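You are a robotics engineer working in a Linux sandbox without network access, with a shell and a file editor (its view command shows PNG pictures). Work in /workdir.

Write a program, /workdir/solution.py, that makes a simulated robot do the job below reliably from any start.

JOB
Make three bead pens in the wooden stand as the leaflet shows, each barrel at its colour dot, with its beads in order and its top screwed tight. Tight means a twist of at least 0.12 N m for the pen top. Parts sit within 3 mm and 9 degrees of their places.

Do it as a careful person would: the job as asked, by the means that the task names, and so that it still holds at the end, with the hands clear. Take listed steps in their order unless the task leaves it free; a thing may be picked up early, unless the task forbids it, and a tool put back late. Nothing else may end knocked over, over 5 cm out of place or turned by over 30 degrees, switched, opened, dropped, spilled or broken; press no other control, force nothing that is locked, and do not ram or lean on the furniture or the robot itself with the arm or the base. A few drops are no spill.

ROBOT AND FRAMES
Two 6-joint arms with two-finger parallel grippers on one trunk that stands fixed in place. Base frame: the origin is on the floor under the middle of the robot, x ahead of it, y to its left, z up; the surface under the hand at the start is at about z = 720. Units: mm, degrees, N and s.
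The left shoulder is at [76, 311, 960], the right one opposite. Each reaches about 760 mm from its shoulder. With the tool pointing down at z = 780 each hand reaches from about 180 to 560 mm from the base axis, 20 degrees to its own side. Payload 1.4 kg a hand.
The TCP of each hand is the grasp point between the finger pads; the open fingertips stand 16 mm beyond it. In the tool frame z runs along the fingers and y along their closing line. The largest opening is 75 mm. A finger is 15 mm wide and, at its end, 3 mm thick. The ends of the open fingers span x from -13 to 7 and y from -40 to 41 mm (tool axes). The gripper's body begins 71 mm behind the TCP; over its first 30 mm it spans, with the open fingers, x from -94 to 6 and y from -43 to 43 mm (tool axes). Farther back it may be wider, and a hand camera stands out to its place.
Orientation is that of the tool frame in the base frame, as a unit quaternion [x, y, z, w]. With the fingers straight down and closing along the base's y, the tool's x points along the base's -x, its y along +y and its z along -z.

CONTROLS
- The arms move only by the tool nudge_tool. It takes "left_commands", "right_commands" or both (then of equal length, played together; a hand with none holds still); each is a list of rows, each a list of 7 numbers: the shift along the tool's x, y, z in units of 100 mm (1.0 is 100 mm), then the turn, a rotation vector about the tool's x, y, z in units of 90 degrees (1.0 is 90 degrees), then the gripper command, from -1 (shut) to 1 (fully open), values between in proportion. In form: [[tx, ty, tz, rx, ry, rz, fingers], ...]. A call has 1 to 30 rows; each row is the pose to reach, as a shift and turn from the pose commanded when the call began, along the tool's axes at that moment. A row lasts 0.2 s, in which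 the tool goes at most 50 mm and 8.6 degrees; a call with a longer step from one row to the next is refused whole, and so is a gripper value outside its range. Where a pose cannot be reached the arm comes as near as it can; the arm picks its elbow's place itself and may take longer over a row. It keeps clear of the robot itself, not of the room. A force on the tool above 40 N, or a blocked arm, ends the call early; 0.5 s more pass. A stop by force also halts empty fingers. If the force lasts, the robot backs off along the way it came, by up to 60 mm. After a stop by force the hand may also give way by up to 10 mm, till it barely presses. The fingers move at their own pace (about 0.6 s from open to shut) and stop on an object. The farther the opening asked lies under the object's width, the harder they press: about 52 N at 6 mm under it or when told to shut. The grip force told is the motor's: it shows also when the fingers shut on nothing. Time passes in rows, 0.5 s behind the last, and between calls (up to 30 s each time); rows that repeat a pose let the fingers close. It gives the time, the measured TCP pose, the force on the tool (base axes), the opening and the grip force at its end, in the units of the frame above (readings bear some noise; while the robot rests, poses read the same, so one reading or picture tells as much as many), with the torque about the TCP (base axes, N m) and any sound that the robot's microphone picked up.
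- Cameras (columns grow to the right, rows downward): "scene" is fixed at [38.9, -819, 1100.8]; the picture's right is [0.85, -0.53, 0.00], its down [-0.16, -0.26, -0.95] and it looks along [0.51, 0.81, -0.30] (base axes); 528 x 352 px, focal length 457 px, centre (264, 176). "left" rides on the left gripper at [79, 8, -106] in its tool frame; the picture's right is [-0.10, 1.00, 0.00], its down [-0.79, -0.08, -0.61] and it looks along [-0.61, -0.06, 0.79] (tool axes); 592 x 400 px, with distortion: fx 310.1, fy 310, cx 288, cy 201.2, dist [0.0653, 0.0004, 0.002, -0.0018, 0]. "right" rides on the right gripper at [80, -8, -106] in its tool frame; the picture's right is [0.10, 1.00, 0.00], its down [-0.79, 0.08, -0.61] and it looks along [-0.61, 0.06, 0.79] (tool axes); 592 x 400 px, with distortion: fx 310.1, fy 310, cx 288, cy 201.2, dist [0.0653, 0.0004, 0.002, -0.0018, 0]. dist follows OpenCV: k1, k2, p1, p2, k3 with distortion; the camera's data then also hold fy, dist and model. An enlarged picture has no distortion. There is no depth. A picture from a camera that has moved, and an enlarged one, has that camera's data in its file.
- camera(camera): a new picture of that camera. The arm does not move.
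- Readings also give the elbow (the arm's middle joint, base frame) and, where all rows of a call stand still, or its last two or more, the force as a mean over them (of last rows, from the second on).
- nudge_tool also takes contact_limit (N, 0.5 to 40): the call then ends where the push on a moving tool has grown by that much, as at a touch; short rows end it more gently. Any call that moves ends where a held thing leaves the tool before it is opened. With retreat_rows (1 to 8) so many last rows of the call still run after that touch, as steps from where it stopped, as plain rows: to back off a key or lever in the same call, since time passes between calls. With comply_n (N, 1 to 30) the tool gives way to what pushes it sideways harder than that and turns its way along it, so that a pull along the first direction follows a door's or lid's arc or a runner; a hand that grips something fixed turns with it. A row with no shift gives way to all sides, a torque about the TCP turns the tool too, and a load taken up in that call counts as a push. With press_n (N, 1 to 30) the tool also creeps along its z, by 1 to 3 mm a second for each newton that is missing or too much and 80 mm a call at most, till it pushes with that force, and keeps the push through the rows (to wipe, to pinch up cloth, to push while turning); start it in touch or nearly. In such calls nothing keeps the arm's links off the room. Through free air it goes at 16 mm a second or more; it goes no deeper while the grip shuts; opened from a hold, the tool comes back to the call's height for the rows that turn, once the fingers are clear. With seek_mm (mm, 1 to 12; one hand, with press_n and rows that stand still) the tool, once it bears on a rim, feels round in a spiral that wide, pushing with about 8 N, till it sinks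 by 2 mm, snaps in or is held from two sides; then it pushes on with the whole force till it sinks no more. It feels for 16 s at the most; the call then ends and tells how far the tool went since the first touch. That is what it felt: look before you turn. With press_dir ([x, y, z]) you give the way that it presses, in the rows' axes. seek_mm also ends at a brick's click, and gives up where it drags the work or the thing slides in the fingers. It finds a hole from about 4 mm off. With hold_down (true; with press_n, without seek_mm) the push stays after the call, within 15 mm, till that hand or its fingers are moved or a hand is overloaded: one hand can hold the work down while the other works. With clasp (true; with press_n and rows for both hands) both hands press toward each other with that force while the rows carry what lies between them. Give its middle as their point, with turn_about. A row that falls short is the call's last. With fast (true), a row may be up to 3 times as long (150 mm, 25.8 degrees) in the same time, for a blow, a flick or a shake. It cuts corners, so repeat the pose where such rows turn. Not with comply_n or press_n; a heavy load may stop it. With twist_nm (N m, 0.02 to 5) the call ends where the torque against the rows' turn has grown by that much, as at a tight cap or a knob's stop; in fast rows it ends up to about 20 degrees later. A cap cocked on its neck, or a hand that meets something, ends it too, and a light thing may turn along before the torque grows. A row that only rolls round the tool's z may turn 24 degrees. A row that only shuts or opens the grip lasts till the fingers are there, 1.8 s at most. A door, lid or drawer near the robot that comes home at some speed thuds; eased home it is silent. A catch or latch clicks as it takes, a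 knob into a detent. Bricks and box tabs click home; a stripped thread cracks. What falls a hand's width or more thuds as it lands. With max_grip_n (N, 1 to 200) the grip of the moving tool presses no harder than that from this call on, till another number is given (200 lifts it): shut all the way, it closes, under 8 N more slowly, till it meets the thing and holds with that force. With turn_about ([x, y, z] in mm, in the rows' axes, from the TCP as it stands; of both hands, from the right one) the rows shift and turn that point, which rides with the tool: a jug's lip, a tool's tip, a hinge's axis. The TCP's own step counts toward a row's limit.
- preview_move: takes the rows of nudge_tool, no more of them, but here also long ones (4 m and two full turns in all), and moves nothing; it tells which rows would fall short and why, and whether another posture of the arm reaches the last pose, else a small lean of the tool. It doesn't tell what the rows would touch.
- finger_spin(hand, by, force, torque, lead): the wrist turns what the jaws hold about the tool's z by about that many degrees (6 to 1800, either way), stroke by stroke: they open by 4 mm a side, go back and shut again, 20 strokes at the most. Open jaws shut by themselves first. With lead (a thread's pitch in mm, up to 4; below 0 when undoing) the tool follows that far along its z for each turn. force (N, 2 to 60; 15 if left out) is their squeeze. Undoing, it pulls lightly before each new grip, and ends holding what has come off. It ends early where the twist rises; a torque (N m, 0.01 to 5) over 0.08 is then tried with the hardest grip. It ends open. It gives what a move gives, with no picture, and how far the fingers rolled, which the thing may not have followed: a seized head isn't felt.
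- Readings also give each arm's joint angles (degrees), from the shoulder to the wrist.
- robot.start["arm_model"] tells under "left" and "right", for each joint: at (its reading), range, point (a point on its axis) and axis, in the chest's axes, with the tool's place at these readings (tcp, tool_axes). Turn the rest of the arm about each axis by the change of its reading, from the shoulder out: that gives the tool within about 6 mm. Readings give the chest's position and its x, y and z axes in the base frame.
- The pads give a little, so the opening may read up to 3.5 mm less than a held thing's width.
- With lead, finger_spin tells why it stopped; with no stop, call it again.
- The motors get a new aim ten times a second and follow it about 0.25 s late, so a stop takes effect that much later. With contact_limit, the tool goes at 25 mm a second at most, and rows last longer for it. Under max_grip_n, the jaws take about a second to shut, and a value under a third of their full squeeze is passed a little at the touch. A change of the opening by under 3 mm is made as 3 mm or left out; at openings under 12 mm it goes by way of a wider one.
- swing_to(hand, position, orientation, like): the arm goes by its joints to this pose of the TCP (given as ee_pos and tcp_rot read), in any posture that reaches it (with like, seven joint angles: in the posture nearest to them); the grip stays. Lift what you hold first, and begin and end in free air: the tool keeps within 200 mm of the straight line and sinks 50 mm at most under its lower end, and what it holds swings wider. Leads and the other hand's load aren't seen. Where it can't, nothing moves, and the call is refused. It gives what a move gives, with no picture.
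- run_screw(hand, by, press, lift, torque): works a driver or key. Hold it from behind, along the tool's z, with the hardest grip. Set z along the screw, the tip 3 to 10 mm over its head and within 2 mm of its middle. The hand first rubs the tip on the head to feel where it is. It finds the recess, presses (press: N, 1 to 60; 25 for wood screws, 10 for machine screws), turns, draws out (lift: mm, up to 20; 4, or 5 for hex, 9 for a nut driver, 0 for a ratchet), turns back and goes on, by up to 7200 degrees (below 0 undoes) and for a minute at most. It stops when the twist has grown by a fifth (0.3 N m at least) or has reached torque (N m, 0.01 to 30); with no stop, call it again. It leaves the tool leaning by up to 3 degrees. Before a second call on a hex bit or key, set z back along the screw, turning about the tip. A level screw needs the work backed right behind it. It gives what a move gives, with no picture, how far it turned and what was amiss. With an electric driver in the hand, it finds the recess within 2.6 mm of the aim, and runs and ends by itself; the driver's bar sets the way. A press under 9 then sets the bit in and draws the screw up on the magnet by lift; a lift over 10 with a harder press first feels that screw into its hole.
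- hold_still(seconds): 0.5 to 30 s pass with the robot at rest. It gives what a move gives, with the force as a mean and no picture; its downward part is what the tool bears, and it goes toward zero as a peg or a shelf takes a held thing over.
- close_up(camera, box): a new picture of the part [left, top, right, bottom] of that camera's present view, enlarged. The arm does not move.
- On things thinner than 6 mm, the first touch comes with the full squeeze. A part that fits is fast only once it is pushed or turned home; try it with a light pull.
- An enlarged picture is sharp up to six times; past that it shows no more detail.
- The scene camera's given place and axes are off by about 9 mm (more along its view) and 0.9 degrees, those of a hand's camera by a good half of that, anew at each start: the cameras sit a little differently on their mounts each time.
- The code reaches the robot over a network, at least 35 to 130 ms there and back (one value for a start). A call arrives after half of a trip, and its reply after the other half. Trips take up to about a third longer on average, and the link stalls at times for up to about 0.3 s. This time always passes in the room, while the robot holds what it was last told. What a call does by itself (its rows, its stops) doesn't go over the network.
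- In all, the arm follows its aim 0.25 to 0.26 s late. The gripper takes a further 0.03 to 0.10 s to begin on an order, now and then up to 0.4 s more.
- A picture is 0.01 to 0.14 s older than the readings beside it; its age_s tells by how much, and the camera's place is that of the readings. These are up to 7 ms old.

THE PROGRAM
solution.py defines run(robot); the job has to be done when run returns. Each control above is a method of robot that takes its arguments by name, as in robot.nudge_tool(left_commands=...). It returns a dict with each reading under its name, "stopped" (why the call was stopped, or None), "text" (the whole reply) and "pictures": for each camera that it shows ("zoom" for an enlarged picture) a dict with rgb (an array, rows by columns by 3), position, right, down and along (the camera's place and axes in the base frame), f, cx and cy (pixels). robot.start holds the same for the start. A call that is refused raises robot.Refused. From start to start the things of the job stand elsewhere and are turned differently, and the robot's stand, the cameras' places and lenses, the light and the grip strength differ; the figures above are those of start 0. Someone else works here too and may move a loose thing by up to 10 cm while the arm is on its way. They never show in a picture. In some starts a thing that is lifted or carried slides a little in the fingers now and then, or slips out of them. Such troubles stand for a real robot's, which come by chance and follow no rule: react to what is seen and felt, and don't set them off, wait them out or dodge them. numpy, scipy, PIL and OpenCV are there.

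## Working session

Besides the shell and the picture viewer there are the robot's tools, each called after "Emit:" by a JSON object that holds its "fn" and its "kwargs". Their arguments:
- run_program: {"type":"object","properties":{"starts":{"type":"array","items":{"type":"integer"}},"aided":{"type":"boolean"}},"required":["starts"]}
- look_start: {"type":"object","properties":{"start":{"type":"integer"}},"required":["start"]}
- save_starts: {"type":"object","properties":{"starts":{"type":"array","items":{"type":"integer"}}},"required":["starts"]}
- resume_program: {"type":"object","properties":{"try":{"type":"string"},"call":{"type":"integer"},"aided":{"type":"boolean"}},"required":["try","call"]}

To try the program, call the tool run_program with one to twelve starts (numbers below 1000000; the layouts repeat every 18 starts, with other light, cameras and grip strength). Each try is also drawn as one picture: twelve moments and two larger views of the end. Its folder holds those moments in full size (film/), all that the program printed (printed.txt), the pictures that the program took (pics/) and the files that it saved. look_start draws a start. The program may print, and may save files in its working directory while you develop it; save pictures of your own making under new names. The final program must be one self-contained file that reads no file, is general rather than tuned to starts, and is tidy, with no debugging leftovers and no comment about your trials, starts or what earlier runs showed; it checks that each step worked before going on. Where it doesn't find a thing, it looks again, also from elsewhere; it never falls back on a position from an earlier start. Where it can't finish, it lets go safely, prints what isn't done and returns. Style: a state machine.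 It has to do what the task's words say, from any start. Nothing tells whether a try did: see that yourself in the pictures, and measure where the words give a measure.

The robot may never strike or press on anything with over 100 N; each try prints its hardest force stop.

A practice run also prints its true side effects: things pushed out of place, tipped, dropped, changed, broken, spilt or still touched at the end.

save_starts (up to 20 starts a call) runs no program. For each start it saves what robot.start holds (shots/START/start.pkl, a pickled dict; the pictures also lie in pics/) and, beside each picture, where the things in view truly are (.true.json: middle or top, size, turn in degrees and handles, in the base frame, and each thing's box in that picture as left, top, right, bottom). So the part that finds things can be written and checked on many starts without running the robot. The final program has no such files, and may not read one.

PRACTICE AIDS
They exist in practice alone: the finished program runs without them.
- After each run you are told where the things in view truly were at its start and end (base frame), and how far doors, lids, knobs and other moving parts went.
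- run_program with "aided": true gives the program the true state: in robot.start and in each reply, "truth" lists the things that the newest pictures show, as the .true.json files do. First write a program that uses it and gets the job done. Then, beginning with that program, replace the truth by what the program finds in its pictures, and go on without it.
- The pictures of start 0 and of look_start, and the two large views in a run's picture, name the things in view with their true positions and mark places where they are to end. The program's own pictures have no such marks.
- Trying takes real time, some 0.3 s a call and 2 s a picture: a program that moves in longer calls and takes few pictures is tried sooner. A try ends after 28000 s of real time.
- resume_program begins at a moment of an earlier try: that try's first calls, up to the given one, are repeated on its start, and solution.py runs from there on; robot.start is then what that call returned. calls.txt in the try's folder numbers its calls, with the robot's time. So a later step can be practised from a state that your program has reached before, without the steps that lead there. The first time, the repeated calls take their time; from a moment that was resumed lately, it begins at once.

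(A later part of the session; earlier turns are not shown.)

```bash
cd /workdir; cat src/60_survey.py; cat src/80_job.py
```

```text
# ---------------------------------------------------------------- looking round

# Where the cameras look: a point of the board's left half, the hand's swing and tilt, and the distance.
STATIONS = ((-155, 330, 0, 0, 280), (10, 320, -15, 15, 260), (0, 90, 15, 20, 270), (-150, 100, 25, 0, 280),
            (-15, 0, -15, 35, 240))
FAR_STATIONS = ((110, 40, -40, 15, 260), (140, 230, 0, 20, 280), (80, 450, 0, 15, 280), (-110, 520, 10, 0, 280),
                (-170, 230, -30, 0, 230), (-90, 20, -40, 0, 230))


class Scout:
    """Moves the cameras about, and keeps the room and the calibration up with what they show."""

    def __init__(self, robot):
        self.arms = [Arm(robot, side) for side in ("left", "right")]
        self.room = Room(self.arms)
        self.calibration = Calibration(self.arms)
        self.tips = []
        self.views, self.visited = [], []

    # ---- moving

    def travel(self, arm, p, yaw, tilt, **care):
        for _ in range(2):
            if arm.follow(self.room.way_to(arm, p, yaw, tilt, **care)):
                return
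        raise Trouble("the %s arm did not get through" % arm.side)

    def park(self, arm):
        home = np.array([255.0, 410.0 * arm.sign, 960.0])
        if np.linalg.norm(arm.pose()[0] - home) > 25:
            self.travel(arm, home, 20.0 * arm.sign, 5.0)

    def face(self, arm, target, yaw, tilt, distance, **wishes):
        """Brings an arm's camera to bear on a target; tells whether it could."""
        for pose in itertools.islice(self.room.viewpoints(arm, target, yaw, tilt, distance, **wishes), 3):
            try:
                self.travel(arm, *pose)
                return True
            except Trouble:
                continue
        return False

    def azimuth(self, arm, point):
        return heading(point - arm.chain.base)

    # ---- the first survey

    def measure_fingers(self, arm):
        """Notes where the open fingertips show, until they have been seen well twice."""
        if sum(seen.view.arm is arm for seen in self.tips) < 4:
            view = arm.look(2.4, at=arm.locate(HEEL))
            pair = [fingertip(view, side, arm.width) for side in (-1, 1)]
            if all(pair):
                self.tips += pair

    def find_stand(self):
        """Sets the board's rough place from the first sockets that a wide picture shows."""
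        views, found = [], []
        for x, y, tilt in ((290, 200, 8), (350, 150, 20), (240, 150, 0), (380, 300, 20)):
            for arm in self.arms:
                arm.opening = FULL_OPENING
                at = np.array([x, y * arm.sign, 960.0])
                self.travel(arm, at, -20.0 * arm.sign, tilt)
                views.append(arm.look())
                arm.white = mat_colour([view for view in views if view.arm is arm])
                self.measure_fingers(arm)
                found += sockets(views[-1])
            if len(found) >= 2:
                break
        else:
            raise Trouble("the stand is not to be seen")
        offsets = {colour + " socket": (1 - k) * SOCKET_PITCH for k, colour in enumerate(LEAFLET)}
        self.room.origin = np.median([seen.anchor * [1, 1, 0] - [0, offsets[seen.kind], 0] for seen in found], 0)
        return views

    def sweep(self, arm, stations):
        """Pictures of an arm's half of the board, in postures like those of its work."""
        views = []
        self.park(self.room.other(arm))
        for x, y, swing, tilt, distance in stations:
            target = self.room.on_board([x, y * arm.sign, STAND_TOP_Z + 5])
            if self.face(arm, target, self.azimuth(arm, target) + swing * arm.sign, tilt, distance):
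                views += [arm.look()] + [arm.look(2.4, centre=np.array([column, 0])) for column in (172, 412)]
                self.measure_fingers(arm)
        return views

    def survey(self):
        views = self.find_stand()
        for arm in self.arms:
            views += self.sweep(arm, STATIONS)
            arm.white = mat_colour([view for view in views if view.arm is arm and view.f < 400])
        self.calibrate(views)
        self.list_barrels(views)
        self.views, self.visited = views, [part.centre for part in self.room.parts]
        for kind in KINDS:
            self.follow_leads(kind)

    def calibrate(self, views):
        """Calibrates on the things that are one of a kind, then on all sockets and upright beads."""
        seen = [one for view in views for one in sockets(view) + upright_beads(view)]
        single = [one for one in seen if sum(one.kind in layers for layers in LEAFLET.values()) < 2]
        for chosen, apart, leeway in ((single, np.inf, 2.0), (seen, 7.0, 0.3)):
            self.calibration = Calibration(self.arms)
            for one in self.tips:
                self.calibration.add(one, noise=0.12)
            groups = self.group(chosen, apart)
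            marks = [self.mark(group, leeway) for group in groups]
            self.room.pens = []
            for colour in LEAFLET:
                own = [mark for mark, group in zip(marks, groups) if group[0].kind == colour + " socket"]
                if not own:
                    raise Trouble("the %s dot is not to be seen" % colour)
                self.room.pens.append(Pen(colour, own[0]))
            row = sorted((pen.socket for pen in self.room.pens), key=lambda mark: mark.at[1])
            self.calibration.spans = [(a, b, SOCKET_PITCH) for a, b in zip(row, row[1:])]
            self.calibration.solve(12)
            self.room.align()
            for view in views:
                view.place()
        self.room.parts = []
        for mark, group in zip(marks, groups):
            kind = group[0].kind
            if len(group) > 1 and self.missing(kind) > 0:
                self.room.parts.append(Part(kind, mark, KINDS[kind][0].mouth, UP))

    def resting(self, seen):
        """Where the anchor of something seen is, given that it rests on the mat or on the table."""
        at = seen.view.on_level(seen.pixel, seen.anchor[2])
        if seen.kind in KINDS and self.room.off_mat(at) > 3:
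            return seen.view.on_level(seen.pixel, seen.anchor[2] - MAT_Z + TABLE_Z)
        return at

    def group(self, seen, apart):
        """Sorts sightings into groups that show the same thing, the best seen first."""
        groups = []
        for one in sorted(seen, key=lambda one: -one.score):
            for group in groups:
                if group[0].kind == one.kind and np.linalg.norm(self.resting(group[0]) - self.resting(one)) < apart:
                    group.append(one)
                    break
            else:
                groups.append([one])
        return sorted(groups, key=lambda group: -sum(one.score for one in group))

    def mark(self, group, leeway):
        """A new mark for a group of sightings, which go into the calibration."""
        at = np.median([self.resting(one) for one in group], 0)
        at[2] = self.resting(group[0])[2]
        mark = Mark(at, 4.0 if group[0].kind in KINDS and abs(self.room.off_mat(at) - 3) < 4 else leeway)
        for one in group:
            self.calibration.add(one, mark, 0.3 + 0.3 / one.view.scale(at))
        return mark

    def list_barrels(self, views):
        neck = self.room.on_board(RACK + (BARREL_LENGTH - COLLAR) * UP)
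        seen = [one for view in views if view.shows(neck, -60) for one in barrels_near(view, neck)]
        self.room.barrels = []
        for colour in LEAFLET:
            for group in self.group([one for one in seen if one.kind == colour + " barrel"], 7.0)[:1]:
                self.room.barrels.append(Part(colour, self.mark(group, 1.5), axis=UP))
        self.calibration.solve(2)

    # ---- finding beads and tops

    def listed(self, kind):
        return [part for part in self.room.parts if part.kind == kind]

    def missing(self, kind):
        """How many parts of a kind the pens still need beyond those that are listed."""
        return sum(LEAFLET[pen.colour][pen.layers:].count(kind) for pen in self.room.pens) - len(self.listed(kind))

    def nearer_arm(self, point):
        return self.arms[int(point[1] < 0)]

    def follow_leads(self, kind):
        """Studies the likeliest new places that the latest views show, until no part of a kind is missing."""
        if self.missing(kind) <= 0:
            return
        seen, rest = [], KINDS[kind][0].height / 2
        for view in self.views:
            view.place()
            places = view.on_level(view.project(likely_places(view, kind)), MAT_Z + rest)
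            seen += filter(None, (part_near(view, kind, at, 6) for at in places[self.room.gaps(places) > 0]))
        places = [np.median([self.resting(one) for one in group], 0) for group in self.group(seen, 7.0)]
        fresh = (at for at in places if all(np.linalg.norm(at - old) > 10 for old in self.visited))
        for at in itertools.islice(fresh, self.missing(kind) + 3):
            if self.missing(kind) > 0:
                self.study(kind, at)

    def study(self, kind, at):
        """Looks closely at a place and lists the part that lies there, with the way it lies."""
        arm, shape, sightings, looks = self.nearer_arm(at), KINDS[kind][0], [], 0
        self.visited.append(at)
        self.park(self.room.other(arm))
        for swing in (0, 55, -55, 100, -100):
            if looks - len(sightings) == 2 or len(sightings) == 3:
                break
            if not self.face(arm, at, self.azimuth(arm, at) + swing, 5, 200, sway=(30, 25, 60)):
                continue
            view, looks = arm.look(4, at=at), looks + 1
            for bead in upright_beads(view):
                if bead.score > 0.5 and np.linalg.norm(self.resting(bead) - at) < 14:
                    dbg('study upright', kind, bead.kind, bead.score)
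                    return self.enter([bead], KINDS[bead.kind][0].mouth, UP)
            seen = part_near(view, kind, view.on_level(view.project(at), MAT_Z + shape.height / 2), 9)
            dbg('study', kind, at, seen and seen.score)
            if seen:
                sightings.append(seen)
                at = self.resting(seen)
        if sightings:
            axis, score = resting_axis(sightings, shape)
            if score > (0.5 if shape is CAP and len(sightings) > 1 else 0.58):
                self.enter(sightings, 0.0, axis)

    def enter(self, sightings, rise, axis):
        """Lists a part in place of any other that was thought to be there."""
        part = Part(sightings[0].kind, self.mark(sightings, 0.7), rise, axis, heading(axis))
        self.calibration.solve(2)
        self.room.parts = [old for old in self.room.parts if np.linalg.norm(old.centre - part.centre) > 9] + [part]

    def surroundings(self, at):
        """Wide pictures of the table round a point."""
        arm, views = self.nearer_arm(at), []
        self.park(self.room.other(arm))
        for swing in (-25, 25):
            if self.face(arm, at, self.azimuth(arm, at) + swing, 0, 300):
                views.append(arm.look())
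        return views

    def search(self, kind, views):
        self.views, self.visited = views, [part.centre for part in self.room.parts]
        self.follow_leads(kind)

    def look_near(self, kind, last_seen):
        """Looks for a missing part at and round the place where it was last seen."""
        at = last_seen * [1, 1, 0] + (self.room.floor(last_seen) + 7) * UP
        if self.room.gaps(at) > 0:
            self.study(kind, at)
        if self.missing(kind) > 0:
            self.search(kind, self.surroundings(at))

    def look_everywhere(self, kind):
        """Looks ever farther afield until a part of this kind is listed."""
        for stations, arm in itertools.product((STATIONS, FAR_STATIONS), self.arms):
            self.search(kind, self.sweep(arm, stations))
            if self.listed(kind):
                return
        raise Trouble("no %s part is to be found" % kind)

    def confirm(self, part, view):
        """Checks in a close view that a part still lies as listed, and refines its place."""
        beads = [bead for bead in upright_beads(view) if bead.kind == part.kind] if part.rise else []
        seen = min(beads, key=lambda bead: np.linalg.norm(bead.anchor - part.mark.at), default=None)
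        if seen is None or np.linalg.norm(self.resting(seen) - part.mark.at) > 10:
            seen = part_near(view, part.kind, part.centre, 6)
            dbg('confirm by outline', part.kind, seen and seen.score)
            if seen is None:
                raise Trouble("the %s part is not where it was" % part.kind)
            seen.pixel = view.project(seen.anchor + part.rise * UP)
        at = view.on_level(seen.pixel, part.mark.at[2])
        dbg('confirm', part.kind, seen.score, at - part.mark.at)
        if np.linalg.norm(at - part.mark.at) > 4:
            part.mark = Mark(at, part.mark.leeway)
        self.calibration.add(seen, part.mark, 0.2)
        self.calibration.solve(2)
        view.place()
        part.facing = fit_outline(Patch(view, part.centre), part.centre, part.shape, 2.0, part.axis)[2]

# ---------------------------------------------------------------- the job, as a state machine

MOST_SETBACKS = 7


class Job(Worker):
    """Each state is a method that returns the next state; any trouble leads to the state recover."""

    def __init__(self, robot):
        super().__init__(robot)
        self.faults = (Trouble, robot.Refused)
        self.pen = self.kind = self.part = self.stance = None
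        self.last_seen = None
        self.setbacks = 0
        self.given_up = []

    def run(self):
        state = self.look_round
        while state:
            try:
                dbg('STATE', state.__name__, self.pen and self.pen.colour, self.kind, max(arm.reply['time_s'] for arm in self.arms))
                HOOK(self, state)
                state = state()
            except self.faults as trouble:
                print("Trouble:", trouble)
                dbg('TROUBLE', trouble)
                self.setbacks += 1
                state = self.recover if self.setbacks < MOST_SETBACKS + 3 else self.finish

    def look_round(self):
        self.survey()
        return self.choose

    def choose(self):
        """Goes by the leaflet: the barrels, the beads layer by layer, the tops, and then the screwing."""
        pens = [pen for pen in self.room.pens if not pen.tight and pen not in self.given_up]
        if not pens:
            return self.finish
        self.pen = min(pens, key=lambda pen: pen.seated + pen.layers)
        self.kind = ("barrel", *LEAFLET[self.pen.colour], None)[self.pen.seated + self.pen.layers]
        self.setbacks, self.last_seen = 0, self.pen.socket.at
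        return self.locate

    def locate(self):
        if self.kind is None:
            return self.screw
        if self.kind == "barrel":
            return self.fetch_barrel
        if not self.listed(self.kind):
            self.look_everywhere(self.kind)
        return self.fetch

    def look_again(self):
        """Finds out what has become of a bead or top that is no longer where it was listed."""
        self.look_near(self.kind, self.last_seen)
        return self.locate

    def fetch_barrel(self):
        self.part = next((barrel for barrel in self.room.barrels if barrel.kind == self.pen.colour), None)
        grip = self.part and barrel_grip(self.room, self.part, self.pen)
        if not grip:
            raise Trouble("the %s barrel cannot be taken" % self.pen.colour)
        self.park(self.room.other(grip.arm))
        self.take_barrel(self.part, grip)
        return self.place

    def fetch(self):
        """Takes the handiest part of the kind that is due; one that lies badly is first moved."""
        plans = [(plan_grip(self.room, part, self.pen), part) for part in self.listed(self.kind)]
        grip, self.part = min(plans, key=lambda plan: plan[0].cost if plan[0] else np.inf)
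        self.last_seen = self.part.centre
        for again in (False, True):
            if grip is None:
                raise Trouble("the %s part is out of reach" % self.kind)
            dbg('grip', self.kind, grip.direct, grip.arm.side, self.part.centre, grip.yaw, grip.tilt, grip.last_tilt, grip.cost)
            self.park(self.room.other(grip.arm))
            self.confirm(self.part, self.reach_for(self.part, grip))
            if again or self.part.suits(grip.yaw):
                break
            grip = plan_grip(self.room, self.part, self.pen)
        self.take(self.part, grip)
        return self.place if grip.direct else self.move

    def move(self):
        self.last_seen = self.set_down(self.pen)
        self.setbacks += 1
        return self.look_again if self.setbacks < MOST_SETBACKS else self.recover

    def place(self):
        self.last_seen = self.pen.socket.at
        if self.kind == "barrel":
            self.seat(self.pen)
        else:
            self.thread(self.pen)
        return self.check

    def check(self):
        """Looks whether the part has come to its place, with either hand's camera and then from elsewhere."""
        pen = self.pen
        middle = pen.filled(pen.layers) if pen.seated else pen.neck
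        for arm, swing in [(self.watcher, None)] + [(arm, -40) for arm in self.arms]:
            if swing is not None:
                self.park(self.room.other(arm))
                if not self.face(arm, middle, self.azimuth(arm, middle) + swing * arm.sign, 45, 220, ignore=[pen]):
                    continue
            if self.shows_next(pen, arm.look(3.5, at=middle)):
                pen.layers += pen.seated
                pen.seated = True
                return self.choose
        raise Trouble("the %s part is not on the %s pen" % (self.kind, pen.colour))

    def screw(self):
        choices = stances(self.room, self.pen)
        if not choices:
            raise Trouble("the hands cannot both reach the %s pen" % self.pen.colour)
        self.stance = choices[min(self.setbacks // 2, len(choices) - 1)]
        dbg('stance', self.stance.holder.side, self.stance.yaw, self.stance.tilt, self.stance.first, self.stance.last)
        self.park(self.stance.turner)
        self.hold_barrel(self.pen, self.stance)
        self.tighten(self.pen, self.stance)
        self.leave_pen(self.stance)
        self.stance = None
        return self.choose

    def recover(self):
        """Frees the hands, and tries the step again or gives its pen up."""
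        if self.stance:
            stance, self.stance = self.stance, None
            self.leave_pen(stance)
        if self.held:
            self.held.arm.shift(25 * UP, pace=5)
            if self.held.lost:
                self.last_seen, self.held = self.held.arm.pose()[0], None
            elif self.kind == "barrel":
                return self.place
            else:
                return self.move
        if self.pen is None:
            return self.look_round
        if self.setbacks >= MOST_SETBACKS:
            self.given_up.append(self.pen)
            return self.choose
        if self.kind not in KINDS:
            return self.locate
        self.room.parts = [part for part in self.room.parts if part is not self.part]
        return self.look_again

    def finish(self):
        for arm in self.arms:
            try:
                self.park(arm)
            except self.faults:
                print("The %s hand could not be taken home." % arm.side)
        done = [pen.colour for pen in self.room.pens if pen.tight]
        for colour in LEAFLET:
            if colour not in done:
                print("Not done: the %s pen." % colour)


def run(robot):
    Job(robot).run()
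```

```bash
cd /workdir; cat src/70_work.py
```

```text
# ---------------------------------------------------------------- the steps of the work

@dataclass
class Held:
    """A part in a hand, with its middle (a barrel: its foot) and its axis in the tool's frame."""
    arm: Arm
    part: Part
    centre: np.ndarray
    axis: np.ndarray
    width: float
    last_tilt: float
    last_yaw: float

    @property
    def lost(self):
        return self.arm.width < self.width - 4

    @property
    def upright_tilt(self):
        """The tool's tilt at which the part stands upright."""
        return np.degrees(np.arctan2(-self.axis[0], -self.axis[2]))


class Worker(Scout):
    """Takes parts and builds the pens."""

    def __init__(self, robot):
        super().__init__(robot)
        self.held = self.watcher = None

    # ---- taking a bead or a top

    def reach_for(self, part, grip):
        """Opens the hand over a part and looks at it from there."""
        grip.arm.opening = jaws_for(part.shape)
        self.travel(grip.arm, grip.p + 45 * UP, grip.yaw, grip.tilt)
        return grip.arm.look(3.5, at=part.centre)

    def straddle(self, part, grip):
        """Sets the open fingers down on both sides of a part; gives its middle in the tool's frame."""
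        arm = grip.arm
        goal = pinch_poses(self.room, part, np.array([grip.yaw]), np.array([grip.tilt]))[0][0]
        wanted = grip.rot.T @ (part.centre - goal)
        corner = HEEL - [TIP_WIDTH * (grip.tilt < 0), 0, 0]
        arm.go((goal + 20 * UP, grip.yaw, grip.tilt), pace=12)
        for _ in range(4):
            landing = goal + grip.rot @ corner
            arm.hover(landing - 2.5 * UP, grip.rot, corner, 8, 1.2)
            arm.touch_down(corner, landing[2])
            centre = part.centre + np.clip(arm.locate(corner)[2] - landing[2] - 0.5, -7, 3) * UP
            view = arm.look(4, at=centre)
            patch = Patch(view, centre, detail=6.0)
            shift, score, _ = fit_outline(patch, centre, part.shape, 5, part.axis)
            dbg('low', part.kind, score, shift, centre[2] - part.centre[2])
            if score < 0.35:
                break
            p, rot = arm.pose()
            point = rot.T @ (meeting(view.planes(patch.pixel(shift)), centre, (5, 5, 0.6)) - p)
            miss = rot @ (point - wanted) * [1, 1, 0]
            dbg('  miss', turn(UP, -grip.yaw) @ miss)
            if -2.5 < miss @ level(grip.yaw) < (1.5 if part.shape is FLAT else 2.5) and np.linalg.norm(miss) < 3.5:
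                return point * [1, 0, 1]
            goal = goal + miss
            arm.dip(-7, corner)
        arm.shift(45 * UP)
        raise Trouble("the %s part did not come between the fingers" % part.kind)

    def take(self, part, grip):
        arm = grip.arm
        centre = self.straddle(part, grip)
        arm.grip(0, max_grip_n=22)
        held = Held(arm, part, centre, arm.pose()[1].T @ part.axis, arm.width, grip.last_tilt, grip.last_yaw)
        dbg('grip', arm.width, arm.squeeze)
        if abs(arm.width - part.shape.width + 1) > 3.5:
            self.let_go(arm, part.shape)
            raise Trouble("the fingers did not close on the %s part" % part.kind)
        self.held = held
        self.room.parts.remove(part)
        arm.shift(10 * UP, pace=4)
        arm.shift(35 * UP)
        self.check_hold()

    def check_hold(self):
        if self.held.lost:
            raise Trouble("the %s part slipped out" % self.held.part.kind)

    def let_go(self, arm, shape):
        arm.grip(jaws_for(shape))
        arm.shift(12 * UP, pace=5)
        arm.shift(35 * UP)

    def set_down(self, pen):
        """Puts the held bead or top on a free spot of the mat; gives where its middle should be."""
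        held, arm, shape = self.held, self.held.arm, self.held.part.shape
        (spot, yaw), tilt = free_spot(self.room, held, pen), held.last_tilt
        rot = attitude(yaw, tilt)
        skin = np.vstack([held.centre + shape.hull() @ frame(held.axis).T, finger_points(arm.width)])
        lowest = held.centre + rot.T @ UP * ((skin - held.centre) @ rot[2]).min()
        dbg('set down', spot, yaw, tilt, rot @ held.axis, lowest - held.centre)
        self.travel(arm, spot + 40 * UP - rot @ lowest, yaw, tilt, load=[np.r_[held.centre, 9]])
        self.check_hold()
        arm.go((spot + 12 * UP - rot @ lowest, yaw, tilt), pace=8)
        arm.touch_down(lowest, spot[2])
        centre = arm.locate(held.centre) * [1, 1, 0] + (spot[2] + shape.height / 2) * UP
        dbg('  down', arm.locate(lowest) - spot, arm.force, arm.width)
        self.held = None
        self.let_go(arm, shape)
        return centre

    # ---- barrels

    def take_barrel(self, barrel, grip):
        arm = grip.arm
        arm.opening = 32
        self.travel(arm, grip.p + 15 * UP - 40 * level(grip.yaw), grip.yaw, grip.tilt)
        seen = barrel_near(arm.look(3, at=barrel.mark.at - 10 * UP), barrel.kind, barrel.mark.at, 6)
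        if not seen:
            self.room.barrels.remove(barrel)
            raise Trouble("the %s barrel is not where it was" % barrel.kind)
        self.calibration.add(seen, barrel.mark, 0.3)
        self.calibration.solve(2)
        goal = barrel.mark.at - BARREL_GRIP * UP
        arm.go((goal, grip.yaw, grip.tilt), pace=8)
        arm.settle(goal, grip.rot, across=1.0, along=2.0)
        arm.grip(0, max_grip_n=200)
        dbg('barrel', barrel.kind, arm.side, grip.yaw, grip.tilt, arm.pose()[0] - goal, arm.width, arm.squeeze)
        if not 6 < arm.width < 11:
            arm.grip(32)
            arm.shift(15 * UP - 40 * level(grip.yaw))
            raise Trouble("the fingers did not close on the %s barrel" % barrel.kind)
        p, rot = arm.pose()
        foot = barrel.mark.at - (BARREL_LENGTH - COLLAR) * UP
        self.held = Held(arm, barrel, rot.T @ (foot - p), rot.T @ UP, arm.width, grip.last_tilt, grip.last_yaw)
        self.room.barrels.remove(barrel)
        arm.shift(50 * UP, pace=6)
        self.check_hold()

    def measure_barrel(self, pen):
        """Finds where the held barrel is, as against its socket, and how it leans."""
        held, arm, mouth = self.held, self.held.arm, pen.socket.at
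        p, rot = arm.pose()
        axis = rot @ held.axis
        end = p + rot @ held.centre + NIB * axis
        views = arm.look(2, at=end + 10 * UP), self.room.other(arm).look(3, at=end - 8 * UP)
        own, side = seen = [barrel_near(view, pen.colour, end, 16, axis, np.arange(-20, 21.0)) for view in views]
        patch = Patch(views[1], mouth, (26, 26))
        place, depth = hole_in(patch, mouth, SOCKET_RADIUS, 12)
        dbg('  foot', place, depth, [s and round(s.score, 2) for s in seen])
        if not all(seen) or depth < 0.4:
            raise Trouble("the %s barrel is not to be seen over its socket" % pen.colour)
        end = meeting(views[0].planes(own.pixel)[:1] + moved(views[1].planes(side.pixel), mouth - patch.room(place)), end)
        axis = unit(meeting([(unit(np.cross(one.view.ray(one.pixel), one.axis)), 0 * UP) for one in seen], axis))
        dbg('  in hand', rot.T @ (end - NIB * axis - p) - held.centre, axis * 57, 'off', end - NIB * axis - mouth)
        held.centre, held.axis = rot.T @ (end - NIB * axis - p), rot.T @ axis
        return Seen("socket", views[1], patch.pixel(place), mouth, depth)

    def seat(self, pen):
        """Lets the held barrel down into its socket."""
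        held, arm, mouth, yaw = self.held, self.held.arm, pen.socket.at, self.held.last_yaw
        rot = attitude(yaw, held.upright_tilt)
        load = [np.r_[held.centre + length * held.axis, 5] for length in range(5, 140, 10)]
        self.travel(arm, mouth + 25 * UP - rot @ held.centre, yaw, held.upright_tilt, load=load)
        self.check_hold()
        self.watch(arm, mouth + 20 * UP, yaw, pen)
        for _ in range(3):
            for _ in range(2):
                socket = self.measure_barrel(pen)
                arm.hover(mouth, attitude(yaw, held.upright_tilt), held.centre, 6, 1.0)
                self.check_hold()
            sunk = arm.sink(arm.locate(held.centre)[2] - mouth[2] + 26, held.centre, patience=2)
            depth = mouth[2] - arm.locate(held.centre)[2]
            dbg(' sunk', sunk, depth, arm.force)
            self.check_hold()
            if depth > NIB + 2:
                break
            arm.dip(-depth - 16, held.centre)
        else:
            raise Trouble("the %s barrel does not go into its socket" % pen.colour)
        arm.grip(16)
        arm.grip(30)
        self.held = None
        arm.shift(-35 * level(yaw))
        self.calibration.add(socket, pen.socket, 0.4)
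        self.calibration.solve(2)

    # ---- threading

    def watch(self, arm, target, yaw, pen):
        """Brings the other hand's camera to look across an arm's heading at a point of a pen."""
        self.watcher = self.room.other(arm)
        if not self.face(self.watcher, target, yaw + 105 * arm.sign, 48, 250, ignore=[pen], sway=(36, 18, 70)):
            raise Trouble("no place to watch the %s pen from" % pen.colour)

    def rod_planes(self, pen, view, tip, bottom):
        """The planes in which a view shows a rod's tip, with the held part's bottom at a height above it."""
        ray = unit(tip - view.at)
        covered = max(7 * -ray[2] / np.hypot(*ray[:2]) + 1.5 - bottom, 0)
        bare = pen.tip[2] - pen.filled(pen.layers)[2]
        planes, reach = [], 8
        if bare - covered < 10:
            shape = KINDS[pen.beads[-1]][0]
            centre = tip - (bare + shape.height / 2) * UP
            patch = Patch(view, centre, (22, 22), 5.0)
            shift, score, _ = fit_outline(patch, centre, shape, 8)
            dbg('  bead below', score, shift)
            if score > 0.3:
                planes, reach, tip = view.planes(patch.pixel(shift))[:1], 2, tip + patch.room(shift) - centre
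        if bare - covered > 3.5:
            seen = rod_near(view, tip - covered * UP, min(bare - covered - 1, 22), reach, end=not covered)
            if seen:
                planes = view.planes(seen.pixel)[:1 if covered else 2]
        if not planes:
            raise Trouble("the rod of the %s pen is not to be seen" % pen.colour)
        return planes

    def finger_offset(self, arm, view, point):
        """By how much the other hand's camera sees an arm's fingers off their readings, and the patch round them."""
        patch = Patch(view, point, (30, 30), 6.0)
        shift, score, outline = finger_near(patch, *arm.pose(), arm.width, 10)
        if score < 0.3:
            raise Trouble("the %s fingers are not to be seen" % arm.side)
        patch.hide(outline)
        return patch.room(shift) - point, patch

    def measure(self, pen, tip):
        """Finds the held part in its hand; gives the rod's tip for the watching arm and for the holding one."""
        held, arm, shape = self.held, self.held.arm, self.held.part.shape
        p, rot = arm.pose()
        centre, axis = p + rot @ held.centre, rot @ held.axis
        own, side = arm.look(3.5, at=tip), self.room.other(arm).look(4.2, at=tip - 2 * UP)
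        patch = Patch(own, centre, detail=6.0)
        shift, score, _ = fit_outline(patch, centre, shape, 5, axis)
        planes = own.planes(patch.pixel(shift)) if score > 0.35 else []
        centre = meeting(planes + [(rot[:, 1], centre)], centre, (1.5, 1.5, 2.5))
        offset, patch = self.finger_offset(arm, side, centre)
        shift, share, _ = fit_outline(patch, centre + offset, shape, 3, axis)
        planes += moved(side.planes(patch.pixel(patch.flat(centre + offset) + shift)), -offset)
        both = meeting(planes, centre)
        agree = max(abs(normal @ (both - at)) for normal, at in planes)
        if share > 0.2 and agree < 0.6:
            centre = both
        old = held.centre
        held.centre = rot.T @ (centre - p)
        bottom = centre[2] + offset[2] - shape.height / 2 - tip[2]
        planes = self.rod_planes(pen, side, tip, bottom)
        planes += moved(self.rod_planes(pen, own, tip - offset, bottom)[:1], offset)
        tip = meeting(planes, tip)
        dbg('  measure own %.2f' % score, offset, 'arc %.2f' % share, shift, 'agree %.2f' % agree, 'hold', held.centre - old, 'tip', tip - pen.tip, 'rel', centre + offset - tip - shape.height / 2 * UP)
        return tip, tip - offset

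    def line_up(self, pen, rot, tip, search):
        """Brings the held part's bore over a rod's tip; gives that tip as measure does."""
        held, arm = self.held, self.held.arm
        for attempt in range(4):
            tip, target = self.measure(pen, tip)
            goal = target + search + (held.part.shape.height / 2 - 0.5) * UP
            out = arm.locate(held.centre) - goal
            miss = np.linalg.norm(out + out[2] * arm.arc(held.centre))
            if 1.5 < out[2] < 8 and miss < 0.5 + 0.25 * attempt:
                break
            ok = arm.hover(goal, rot, held.centre, 5, 0.45, 1.5)
            dbg('  hover', ok, 'was %.1f' % miss)
            self.check_hold()
        return tip, target

    def thread(self, pen):
        """Puts the held bead or top on a pen's rod."""
        held, arm, shape = self.held, self.held.arm, self.held.part.shape
        half, depth = shape.height / 2, 5.5 if shape is CAP else 8.0
        tilt = held.upright_tilt
        yaw = threading_yaws(self.room, arm, pen, [tilt])[tilt][0]
        rot, tip = attitude(yaw, tilt), pen.tip
        self.travel(arm, tip + (half + 28) * UP - rot @ held.centre, yaw, tilt, load=[np.r_[held.centre, 9]])
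        self.check_hold()
        arm.go((tip + (half + 11) * UP - rot @ held.centre, yaw, tilt), pace=5)
        self.watch(arm, tip, yaw, pen)
        for search in ((0, 0), (0, 0), (1.3, 0), (-1.3, 0), (0, 1), (0, -1)):
            tip, target = self.line_up(pen, rot, tip, turn(UP, yaw) @ np.r_[search, 0])
            ok = arm.sink(arm.locate(held.centre)[2] - half - target[2] + depth, held.centre)
            dbg(' sunk', ok, arm.force)
            self.check_hold()
            tip, target = self.measure(pen, tip)
            miss = target + half * UP - arm.locate(held.centre)
            if np.hypot(*miss[:2]) < 3 and miss[2] > 0.55 * depth:
                break
            arm.dip(-miss[2] - 11, held.centre)
        else:
            raise Trouble("the %s part does not go on the %s pen" % (held.part.kind, pen.colour))
        arm.grip(jaws_for(shape) + 2)
        self.held = None
        arm.shift(30 * UP - 15 * level(yaw))

    def shows_next(self, pen, view):
        """Whether a view shows the part that a pen was to get next in its place."""
        if not pen.seated:
            return barrel_near(view, pen.colour, pen.neck, 8) is not None
        kind = LEAFLET[pen.colour][pen.layers]
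        shape = KINDS[kind][0]
        centre = pen.crown if shape is CAP else pen.filled(pen.layers) + shape.height / 2 * UP
        patch = Patch(view, centre, (22, 22), 5.0)
        shift, score, _ = fit_outline(patch, centre, shape, 6)
        gap = colour_gap(body_colour(patch, shift, 0.4 * shape.width), KINDS[kind][1])
        rod = rod_near(view, centre + (shape.height / 2 - 3) * UP, shape.height - 4, 6, end=False)
        dbg('check', kind, score, shift, 'gap', gap, 'rod', rod and rod.score)
        return score > 0.28 and gap < 0.7

    # ---- screwing

    def hold_barrel(self, pen, stance):
        """Grips a pen's barrel between the stand and its first bead."""
        arm, rot = stance.holder, attitude(stance.yaw, HOLD_TILT)
        arm.opening = 30
        back = 6 * UP - 24 * level(stance.yaw)
        self.travel(arm, pen.waist + back - rot @ HOLD_POINT, stance.yaw, HOLD_TILT)
        self.watch(arm, pen.waist + 15 * UP, stance.yaw, pen)
        own, side = arm.look(3, at=pen.neck - 10 * UP), stance.turner.look(3, at=pen.waist + back / 2 + 10 * UP)
        necks = [barrel_near(view, pen.colour, pen.neck, 8) for view in (own, side)]
        if not all(necks):
            raise Trouble("the %s barrel is not to be seen" % pen.colour)
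        offset, _ = self.finger_offset(arm, side, arm.locate(HOLD_POINT))
        planes = own.planes(necks[0].pixel) + moved(side.planes(necks[1].pixel), -offset)
        waist = meeting(planes, pen.neck) + pen.waist - pen.neck
        arm.go((waist + 4 * UP - rot @ HOLD_POINT, stance.yaw, HOLD_TILT), pace=5)
        ok = arm.settle(waist, rot, HOLD_POINT, across=0.8, along=1.2)
        arm.grip(0, max_grip_n=200)
        dbg('holder', offset, 'waist', waist - pen.waist, ok, arm.locate(HOLD_POINT) - waist, arm.width, arm.squeeze, arm.force)
        if not 6 < arm.width < 11:
            raise Trouble("the fingers did not close on the %s barrel" % pen.colour)

    def find_top(self, pen, stance):
        """Where the top's middle is, by the bead under it as seen from both ends of the turning hand's stroke."""
        arm, planes = stance.turner, []
        shape = KINDS[pen.beads[-1]][0]
        bead, above = pen.filled(4) - shape.height / 2 * UP, pen.crown + 22 * UP
        arm.opening = TURN_OPENING
        self.travel(arm, above - attitude(stance.last, stance.tilt) @ stance.point, stance.last, stance.tilt, hands_gap=5)
        for yaw in (stance.last, stance.first):
            arm.pivot(above, stance.point, yaw, stance.tilt)
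            view = arm.look(3.5, at=bead)
            patch = Patch(view, bead, (22, 22), 5.0)
            shift, score, _ = fit_outline(patch, bead, shape, 9)
            dbg('  top', score, shift)
            if score < 0.35:
                raise Trouble("the top of the %s pen is not to be seen" % pen.colour)
            planes += view.planes(patch.pixel(shift))
        return meeting(planes, bead, (8, 8, 1.5)) + pen.crown - bead

    def stroke(self, stance, centre, bias, opening):
        """Turns the hand round a top and back; gives the twist and the fingers' opening at the far end."""
        arm = stance.turner
        arm.settle(centre, attitude(stance.first, stance.tilt), stance.point, across=2.0, along=1.8, tries=6)
        arm.pivot(centre, stance.point, stance.last, stance.tilt, opening=opening, max_grip_n=200)
        twist, width = arm.twist(centre), arm.width
        dbg('stroke', arm.locate(stance.point) - centre, width, arm.squeeze, 'M', twist, arm.force, [l[:80] for l in arm.reply['text'].split('\n') if not l.startswith(('left','right','chest','time'))])
        STATE(arm)
        arm.pivot(centre + bias, stance.point, stance.first, stance.tilt, opening=TURN_OPENING)
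        bias += 0.5 * np.clip(centre - arm.locate(stance.point), -3, 3)
        return twist, width

    def tighten(self, pen, stance):
        """Turns a top stroke by stroke, until it has long taken more than the twist asked for."""
        arm, bias, sweep = stance.turner, np.zeros(3), stance.first - stance.last
        centre = self.find_top(pen, stance)
        arm.hover(centre, attitude(stance.first, stance.tilt), stance.point, 0, 1.2, 1.5)
        twists, firm = [self.stroke(stance, centre, bias, TURN_OPENING)[0] for _ in range(2)], 0
        for _ in range(int(MOST_TURN / sweep)):
            twist, width = self.stroke(stance, centre, bias, 0)
            if abs(width - CAP.width + 1) > 2:
                raise Trouble("the fingers did not close on the top of the %s pen" % pen.colour)
            if twist - np.mean(twists[:2]) > TIGHT:
                firm += 1
            if firm >= max(3, 230 / sweep):
                pen.tight = True
                return
        raise Trouble("the top of the %s pen does not get tight" % pen.colour)

    def leave_pen(self, stance):
        """Takes both hands off a pen."""
        stance.turner.grip(TURN_OPENING)
        stance.turner.shift(40 * UP)
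        self.park(stance.turner)
        stance.holder.grip(24)
        stance.holder.shift(6 * UP - 30 * level(stance.yaw), pace=6)
        self.park(stance.holder)
```

```bash
cd /workdir; cat dev/hooks.py dev/r2.py dev/ms.py dev/sn.py dev/pp.py dev/calls.py dev/notes.py dev/th.py dev/s5.py dev/ed.py; cat b.sh
```

```text
import pickle,time,os,io
np.set_printoptions(precision=2,suppress=True,linewidth=160)
VIEWS=[]; CALLS=[]; TAG=['']; ARMS={}
_vi=View.__init__
def _vinit(self,arm,q,picture):
    _vi(self,arm,q,picture)
    VIEWS.append(dict(side=arm.side,q=q.copy(),errors=arm.errors.copy(),white=arm.white.copy(),width=arm.width,pic={k:v for k,v in picture.items() if k!='rgb'},t=arm.reply['time_s'],tag=caller(),call=COUNT[0]))
View.__init__=_vinit
COUNT=[0]
_rd=Arm.read
def _read(self,reply):
    _rd(self,reply); p,rot=self.pose()
    if CALLS: CALLS[-1].update(side=self.side,p=p,yt=np.array(yaw_and_tilt(rot)),q=self.q.copy(),aim=self.aim.copy(),aimp=self.true_pose(self.aim)[0],force=self.force,torque=np.array(reply[self.side+'_ft_torque']),w=self.width,sq=self.squeeze)
Arm.read=_read
class Proxy:
    def __init__(s,robot): s._r=robot; s.start=robot.start; s.Refused=robot.Refused
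    def __getattr__(s,name):
        f=getattr(s._r,name)
        def g(**k):
            COUNT[0]+=1
            fr=sys._getframe(1); st=[]
            while fr and len(st)<5: st.append(fr.f_code.co_name); fr=fr.f_back
            e=dict(n=COUNT[0],name=name,tag=TAG[0],stack='<'.join(st),rows=len(k.get('left_commands',k.get('right_commands',[])))); CALLS.append(e)
            r=f(**k)
            e.update(t=r.get('time_s'),stopped=r.get('stopped'),notes=[l for l in r['text'].split('\n') if not l.startswith(('left_','right_','time_s','chest'))][:4] if name not in('close_up','camera') else [],truth=r.get('truth'))
            return r
        return g
import sys
def save_log(robot,**more):
    pickle.dump(dict(views=VIEWS,calls=CALLS,start=START[0],**more),open('log.pkl','wb'))
START=[None]
def wrap_robot(robot):
    START[0]=robot.start; return Proxy(robot)
def _names(): return {id(v):k for k,v in globals().items() if isinstance(v,(type,Shape)) and getattr(v,'__module__','')==View.__module__}
def snap(obj,label=''):
    names=_names()
    class P(pickle.Pickler):
        def persistent_id(s,o):
            if isinstance(o,Proxy): return 'robot'
            if isinstance(o,type) and o.__name__=='Refused': return 'refused'
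            if isinstance(o,np.ndarray) and o.ndim==3 and o.dtype==np.uint8: return 'none'
            return names.get(id(o))
    with open('snap_%d.pkl'%COUNT[0],'wb') as f: P(f,4).dump((obj,COUNT[0],START[0]))
    if label: print('snap',COUNT[0],label)
def unsnap(robot,path):
    class U(pickle.Unpickler):
        def persistent_load(s,k): return robot if k=='robot' else robot.Refused if k=='refused' else None if k=='none' else globals()[k]
        def find_class(s,m,n): return robot.Refused if n.endswith('Refused') else super().find_class(m,n)
    obj,COUNT[0],START[0]=U(open(path,'rb')).load(); return obj
def show(arm,tag=''):
    p,rot=arm.pose(); r=arm.reply
    print(tag,r['time_s'],arm.side[0],p,np.array(yaw_and_tilt(rot)),'F',arm.force,'w',arm.width,arm.squeeze,r['stopped'] or '')
def tell(robot,name,near,tag=''):
    for cam in ('left','right','scene'):
        T=robot.camera(camera=cam).get('truth') or []
        c=[t for t in T if name in t['name'] and np.linalg.norm(np.array(t['centre'])-near)<35]
        if c: break
    print('  truth',tag,[(t['name'],t['centre'],t['tilt'],t['yaw']) for t in c])
def resume(robot):
    import glob
    for f in sorted(glob.glob('/workdir/runs/*/snap_*.pkl'),key=os.path.getmtime)[::-1][:60]:
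        try: obj=unsnap(robot,f)
        except Exception as e: continue
        if all(np.abs(np.array(robot.start[a.side+'_joint angles'])[JOINTS]-a.q).max()<0.6 for a in obj.arms) and abs(max(a.reply['time_s'] for a in obj.arms)-robot.start['time_s'])<3:
            print('resumed',f); return obj
    raise SystemExit('no snapshot')
DBG=[]
def dbg(*a):
    TAG[0]=' '.join(str(x) for x in a[:2] if isinstance(x,str))
    line='%4d '%COUNT[0]+' '.join('%.2f'%x if isinstance(x,(float,np.floating)) else str(np.round(x,1)) if isinstance(x,np.ndarray) else str(x) for x in a)
    open('dbg.txt','a').write(line+'\n')
def caller():
    fr=sys._getframe(2)
    while fr.f_code.co_name in('look','<listcomp>','<genexpr>','_vinit'): fr=fr.f_back
    return fr.f_code.co_name
def STATE(arm):
    if 'truth' not in arm.reply: return
    v=arm.look(4,at=arm.locate(HEEL)-20*UP); T=CALLS[-1]['truth'] or []; p=arm.locate(HEEL)
    c=[t for t in T if np.linalg.norm(np.array(t['centre'])[:2]-p[:2])<20 and ('top' in t['name'] or 'barrel' in t['name'])]
    dbg('  st',[(t['name'][4],t['centre'],t['foot_top_z'],t['yaw']) for t in c])
def HOOK(job,state): pass

class Abort(Exception): pass
_t0=time.time(); TROUBLES=[0]; ONLY=['teal']
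def HOOK(job,state):
    n=state.__name__
    if n=='choose': snap(job); save_log(job.arms[0].robot)
    if n=='recover': TROUBLES[0]+=1
    if TROUBLES[0]>7: raise Abort('too many troubles')
    if n=='choose' and ONLY and all(p.layers==5 or p in job.given_up for p in job.room.pens):
        job.given_up+=[p for p in job.room.pens if p.colour not in ONLY]
def run(robot):
    robot=wrap_robot(robot)
    try: Job(robot).run()
    except Abort as e: print('ABORT',e)
    finally: save_log(robot)
from sn import *
import cv2
def lazy(run):
    L=pickle.load(open('/workdir/runs/%s/log.pkl'%run,'rb'))
    files=sorted(glob.glob('/workdir/runs/%s/pics/*_zoom.png'%run),key=lambda f:int(os.path.basename(f).split('_')[0]))[-len(L['views']):]
    for pic in L['start']['pictures'].values():
        if pic['rgb'] is None: pic['rgb']=np.zeros((400,592,3),np.uint8)
    V={v['call']:(f,v) for f,v in zip(files,L['views'])}
    def view(call):
        f,v=V[call]; arm=S.Arm(Fake(L['start']),v['side']); arm.errors=v['errors']; arm.white=v['white']; arm.q=v['q']; arm.width=v['width']
        w=S.View(arm,v['q'],dict(v['pic'],rgb=np.array(Image.open(f).convert('RGB')))); w.tag=v['tag']; w.call=call; return w
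    return L,V,view
def before(run,call):
    f=max((f for f in glob.glob('/workdir/runs/%s/snap_*.pkl'%run) if int(re.findall(r'(\d+)\.pkl',f)[0])<=call),key=lambda f:int(re.findall(r'(\d+)\.pkl',f)[0]))
    return S.unsnap(Fake(None),f)
def draw(patch,*sets,scale=1):
    im=np.uint8(np.clip(patch.image*200,0,255)).copy()
    im=cv2.resize(im,None,fx=scale,fy=scale,interpolation=cv2.INTER_LINEAR)
    for pts,col in sets:
        for p in np.atleast_2d(pts):
            c=(patch.middle+p*[1,-1]*patch.detail+.5)*scale; cv2.circle(im,(int(c[0]),int(c[1])),1,col,-1)
    return im
def sheet(ims,cols,name='/tmp/m.png'):
    h=max(i.shape[0] for i in ims); w=max(i.shape[1] for i in ims); W=np.zeros((h*((len(ims)+cols-1)//cols),w*min(cols,len(ims)),3),np.uint8)
    for k,i in enumerate(ims): W[k//cols*h:k//cols*h+i.shape[0],k%cols*w:k%cols*w+i.shape[1]]=i
    Image.fromarray(W).save(name)
def label(im,t): cv2.putText(im,t,(2,12),0,0.42,(255,0,0),1); return im
if __name__=='__main__':
    run='035_start36'; L,V,view=lazy(run); ims=[]
    for n in (456,466,472):
        own,side=view(n),view(n+1); j=before(run,n); pen=j.room.pens[2]; arm=own.arm
        p,rot=arm.pose(); centre=p+rot@(S.pinch_points(7,20.)+[-1,0,0])
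        patch=S.Patch(side,centre,(30,30),6.0)
        shift,score,outline=S.finger_near(patch,p,rot,arm.width,10); off=patch.room(shift)-centre
        tip=pen.tip+[2.6,2.1,-2]; seen=S.rod_near(side,tip,20,8)
        print(n,shift,score,off,seen.score,side.at,centre, S.yaw_and_tilt(rot))
        ims.append(draw(patch,(outline,(255,0,0)),(patch.flat(tip),(0,0,255)),(patch.flat(side.at+side.ray(seen.pixel)*200),(0,255,0)),(S.rim(patch.flat(centre+off+S.ROUND.hull()))[0],(255,255,0))))
        patch=S.Patch(own,centre,(30,30),6.0)
        ims.append(draw(patch,(patch.flat(p+S.finger_points(arm.width)@rot.T),(255,0,0)),(patch.flat(tip-off),(0,0,255)),(S.rim(patch.flat(centre+S.ROUND.hull()))[0],(255,255,0))))
    sheet(ims,4)
import sys,time,re; sys.path.insert(0,'/workdir/dev')
from data import *
S=build(['/workdir/dev/hooks.py']); S.dbg=lambda *a:None
np.set_printoptions(precision=1,suppress=True,linewidth=200)
def snapshot(run,k=-1):
    f=sorted(glob.glob('/workdir/runs/%s/snap_*.pkl'%run),key=lambda f:int(re.findall(r'(\d+)\.pkl',f)[0]))[k]
    return S.unsnap(Fake(None),f)
import sys,pickle,glob,os,re
from PIL import Image,ImageDraw
# usage: pp.py cols scale run:regex ...
cols,sc=int(sys.argv[1]),float(sys.argv[2]); it=[]
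for a in sys.argv[3:]:
    run,pat=a.split(':',1); r,n=run.split('_'); run='%s_start%s'%(r,n)
    L=pickle.load(open('/workdir/runs/%s/log.pkl'%run,'rb'))
    files=sorted(glob.glob('/workdir/runs/%s/pics/*_zoom.png'%run),key=lambda f:int(os.path.basename(f).split('_')[0]))[-len(L['views']):]
    it+=[(f,v,n) for f,v in zip(files,L['views'][-len(files):]) if re.search(pat,'%d %s'%(v['call'],v['tag']))]
w,h=int(592*sc),int(400*sc); W=Image.new('RGB',(w*min(cols,len(it)),h*((len(it)+cols-1)//cols))); d=ImageDraw.Draw(W)
for k,(f,v,n) in enumerate(it):
    W.paste(Image.open(f).convert('RGB').rotate(180).resize((w,h),Image.LANCZOS),(k%cols*w,k//cols*h)); d.text((k%cols*w+2,k//cols*h+2),'%s: %d %s %s'%(n,v['call'],v['side'][0],v['tag']),fill=(255,0,0))
W.save('/tmp/m.png'); print(len(it))
import sys,pickle,numpy as np
np.set_printoptions(precision=1,suppress=True,linewidth=200)
L=pickle.load(open('/workdir/runs/%s/log.pkl'%sys.argv[1],'rb'))
a,b=int(sys.argv[2]),int(sys.argv[3])
for c in L['calls']:
    if a<=c['n']<=b:
        print(c['n'],c.get('t'),c['name'][:5],c['rows'],c['stack'].replace('play<','')[:34],*([c['side'][0],c['p'],c['yt'],'aim',c['aimp']-c['p'],'F',c['force'],'w',c['w']] if 'p' in c else []),c.get('stopped') or '',[n[:110] for n in c.get("notes",[]) if "allow a turn" not in n] or '')
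import sys,pickle,glob,re,numpy as np
np.set_printoptions(precision=0,suppress=True)
for d in sorted(glob.glob('/workdir/runs/%s_start*'%sys.argv[1])):
    L=pickle.load(open(d+'/log.pkl','rb')); last=None
    for c in L['calls']:
        ns=[n for n in c.get('notes',[]) if n.strip() and 'allow a turn' not in n]+([c['stopped']] if c.get('stopped') else [])
        if ns:
            t=re.sub(r'right hand out of reach, approached as far as the arm can|left hand out of reach, approached as far as the arm can','OOR',' | '.join(ns))[:int(sys.argv[2])]
            key=(re.sub(r'\d+','',t)[:50],c['stack'])
            if key!=last: print(d[-2:],c['n'],c['stack'].replace('play<','')[:32],c.get('side','-')[0],c.get('p'),c.get('yt'),t)
            last=key
import sys,glob,re,numpy as np
rows=[]
for f in sorted(glob.glob('/workdir/runs/%s_start*/dbg.txt'%sys.argv[1])):
    cur=None
    for l in open(f):
        m=re.search(r'STATE place (\w+) (\w+)',l)
        if m and m[2]!='barrel': cur=dict(n=f.split('start')[1][:-8],call=l.split()[0],kind=m[2],pen=m[1],sunk=[],arcs=[],hov=0,rel=[]); rows.append(cur); prev=''
        elif 'STATE' in l: cur=None
        elif cur:
            if 'sunk' in l: cur['sunk'].append(l.split()[2][0])
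            if 'hover' in l: cur['hov']+=1
            m=re.search(r'arc ([\d.]+).*rel \[(.*)\]',l)
            if m:
                cur['arcs'].append(float(m[1]))
                if len(cur['rel'])<len(cur['sunk']): cur['rel'].append(np.array(m[2].split(),float).tolist())
print(len(rows),'clean',sum(r['sunk']==['T'] for r in rows))
for k in sorted({r['kind'] for r in rows}):
    a=[np.median(r['arcs']) for r in rows if r['kind']==k and r['arcs']]; print(k,np.round(np.sort(a),2).tolist(),'hov',np.mean([r['hov'] for r in rows if r['kind']==k]).round(1))
for r in rows:
    if r['sunk']!=['T'] or not r['rel'] or abs(r['rel'][0][2]+7.5)>3.2: print(r['n'],r['call'],r['kind'],r['pen'],''.join(r['sunk']),r['rel'],np.median(r['arcs']) if r['arcs'] else '')
from sn import *
def events(runs):
  for d in sorted(glob.glob('/workdir/runs/%s_start*'%runs)):
    L=pickle.load(open(d+'/log.pkl','rb'))
    for pic in L['start']['pictures'].values():
        if pic['rgb'] is None: pic['rgb']=np.zeros((400,592,3),np.uint8)
    arms={h:S.Arm(Fake(L['start']),h) for h in('left','right')}; st={h:dict(q=arms[h].q,aim=arms[h].q,w=75) for h in arms}
    for a in arms.values(): a.errors[:]=0
    for c in L['calls']:
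        if 'q' in c:
            st[c['side']]=c; t=' '.join(c.get('notes',[]))
            yield d[-2:],c,arms,dict(st),t
if __name__=='__main__':
  nf=len(S.finger_points(10)); hb=S.hand_balls()
  names=['fing']*nf+['body']*12+['motor']*3+['brack']*5+['cam']*12+['fore']*5+['wrist']*5
  seen=0; ok=[]
  for n,c,arms,st,t in events('035'):
    h=c['side']; o='left' if h=='right' else 'right'
    if 'other arm' in t or (c['stack'].startswith('play<follow<pivot') and not t):
        A=S.body(arms[h],c['q'],c['w']); B=S.body(arms[o],st[o]['q'],st[o]['w'])
        D=np.linalg.norm(A[0][:,None]-B[0],axis=-1)-A[1][:,None]-B[1]; i,j=np.unravel_index(D.argmin(),D.shape)
        if t:
            key=(n,round(c['yt'][0]/8),round(c['p'][2]/8))
            if key!=seen: print(n,c['n'],h[0],c['p'],c['yt'],st[o]['p'],st[o]['yt'],'gap %.0f'%D.min(),names[i],i-nf,names[j],j-nf)
            seen=key
        else: ok.append((n,round(D.min()),names[i],names[j]))
  print(sorted(set(ok),key=lambda x:x[1])[:20])
def sub(p,pairs):
    p='/workdir/src/'+p; s=open(p).read()
    for a,b in pairs:
        assert s.count(a)==1,(p,a,s.count(a))
        s=s.replace(a,b)
    open(p,'w').write(s)
def between(p,start,end,new):
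    p='/workdir/src/'+p; s=open(p).read(); a=s.index(start); b=s.index(end,a) if end else len(s)
    open(p,'w').write(s[:a]+new+s[b:])
#!/bin/bash
cd /workdir; cat src/[0-8]*.py "$@" > solution.py; python3 -m py_compile solution.py
```

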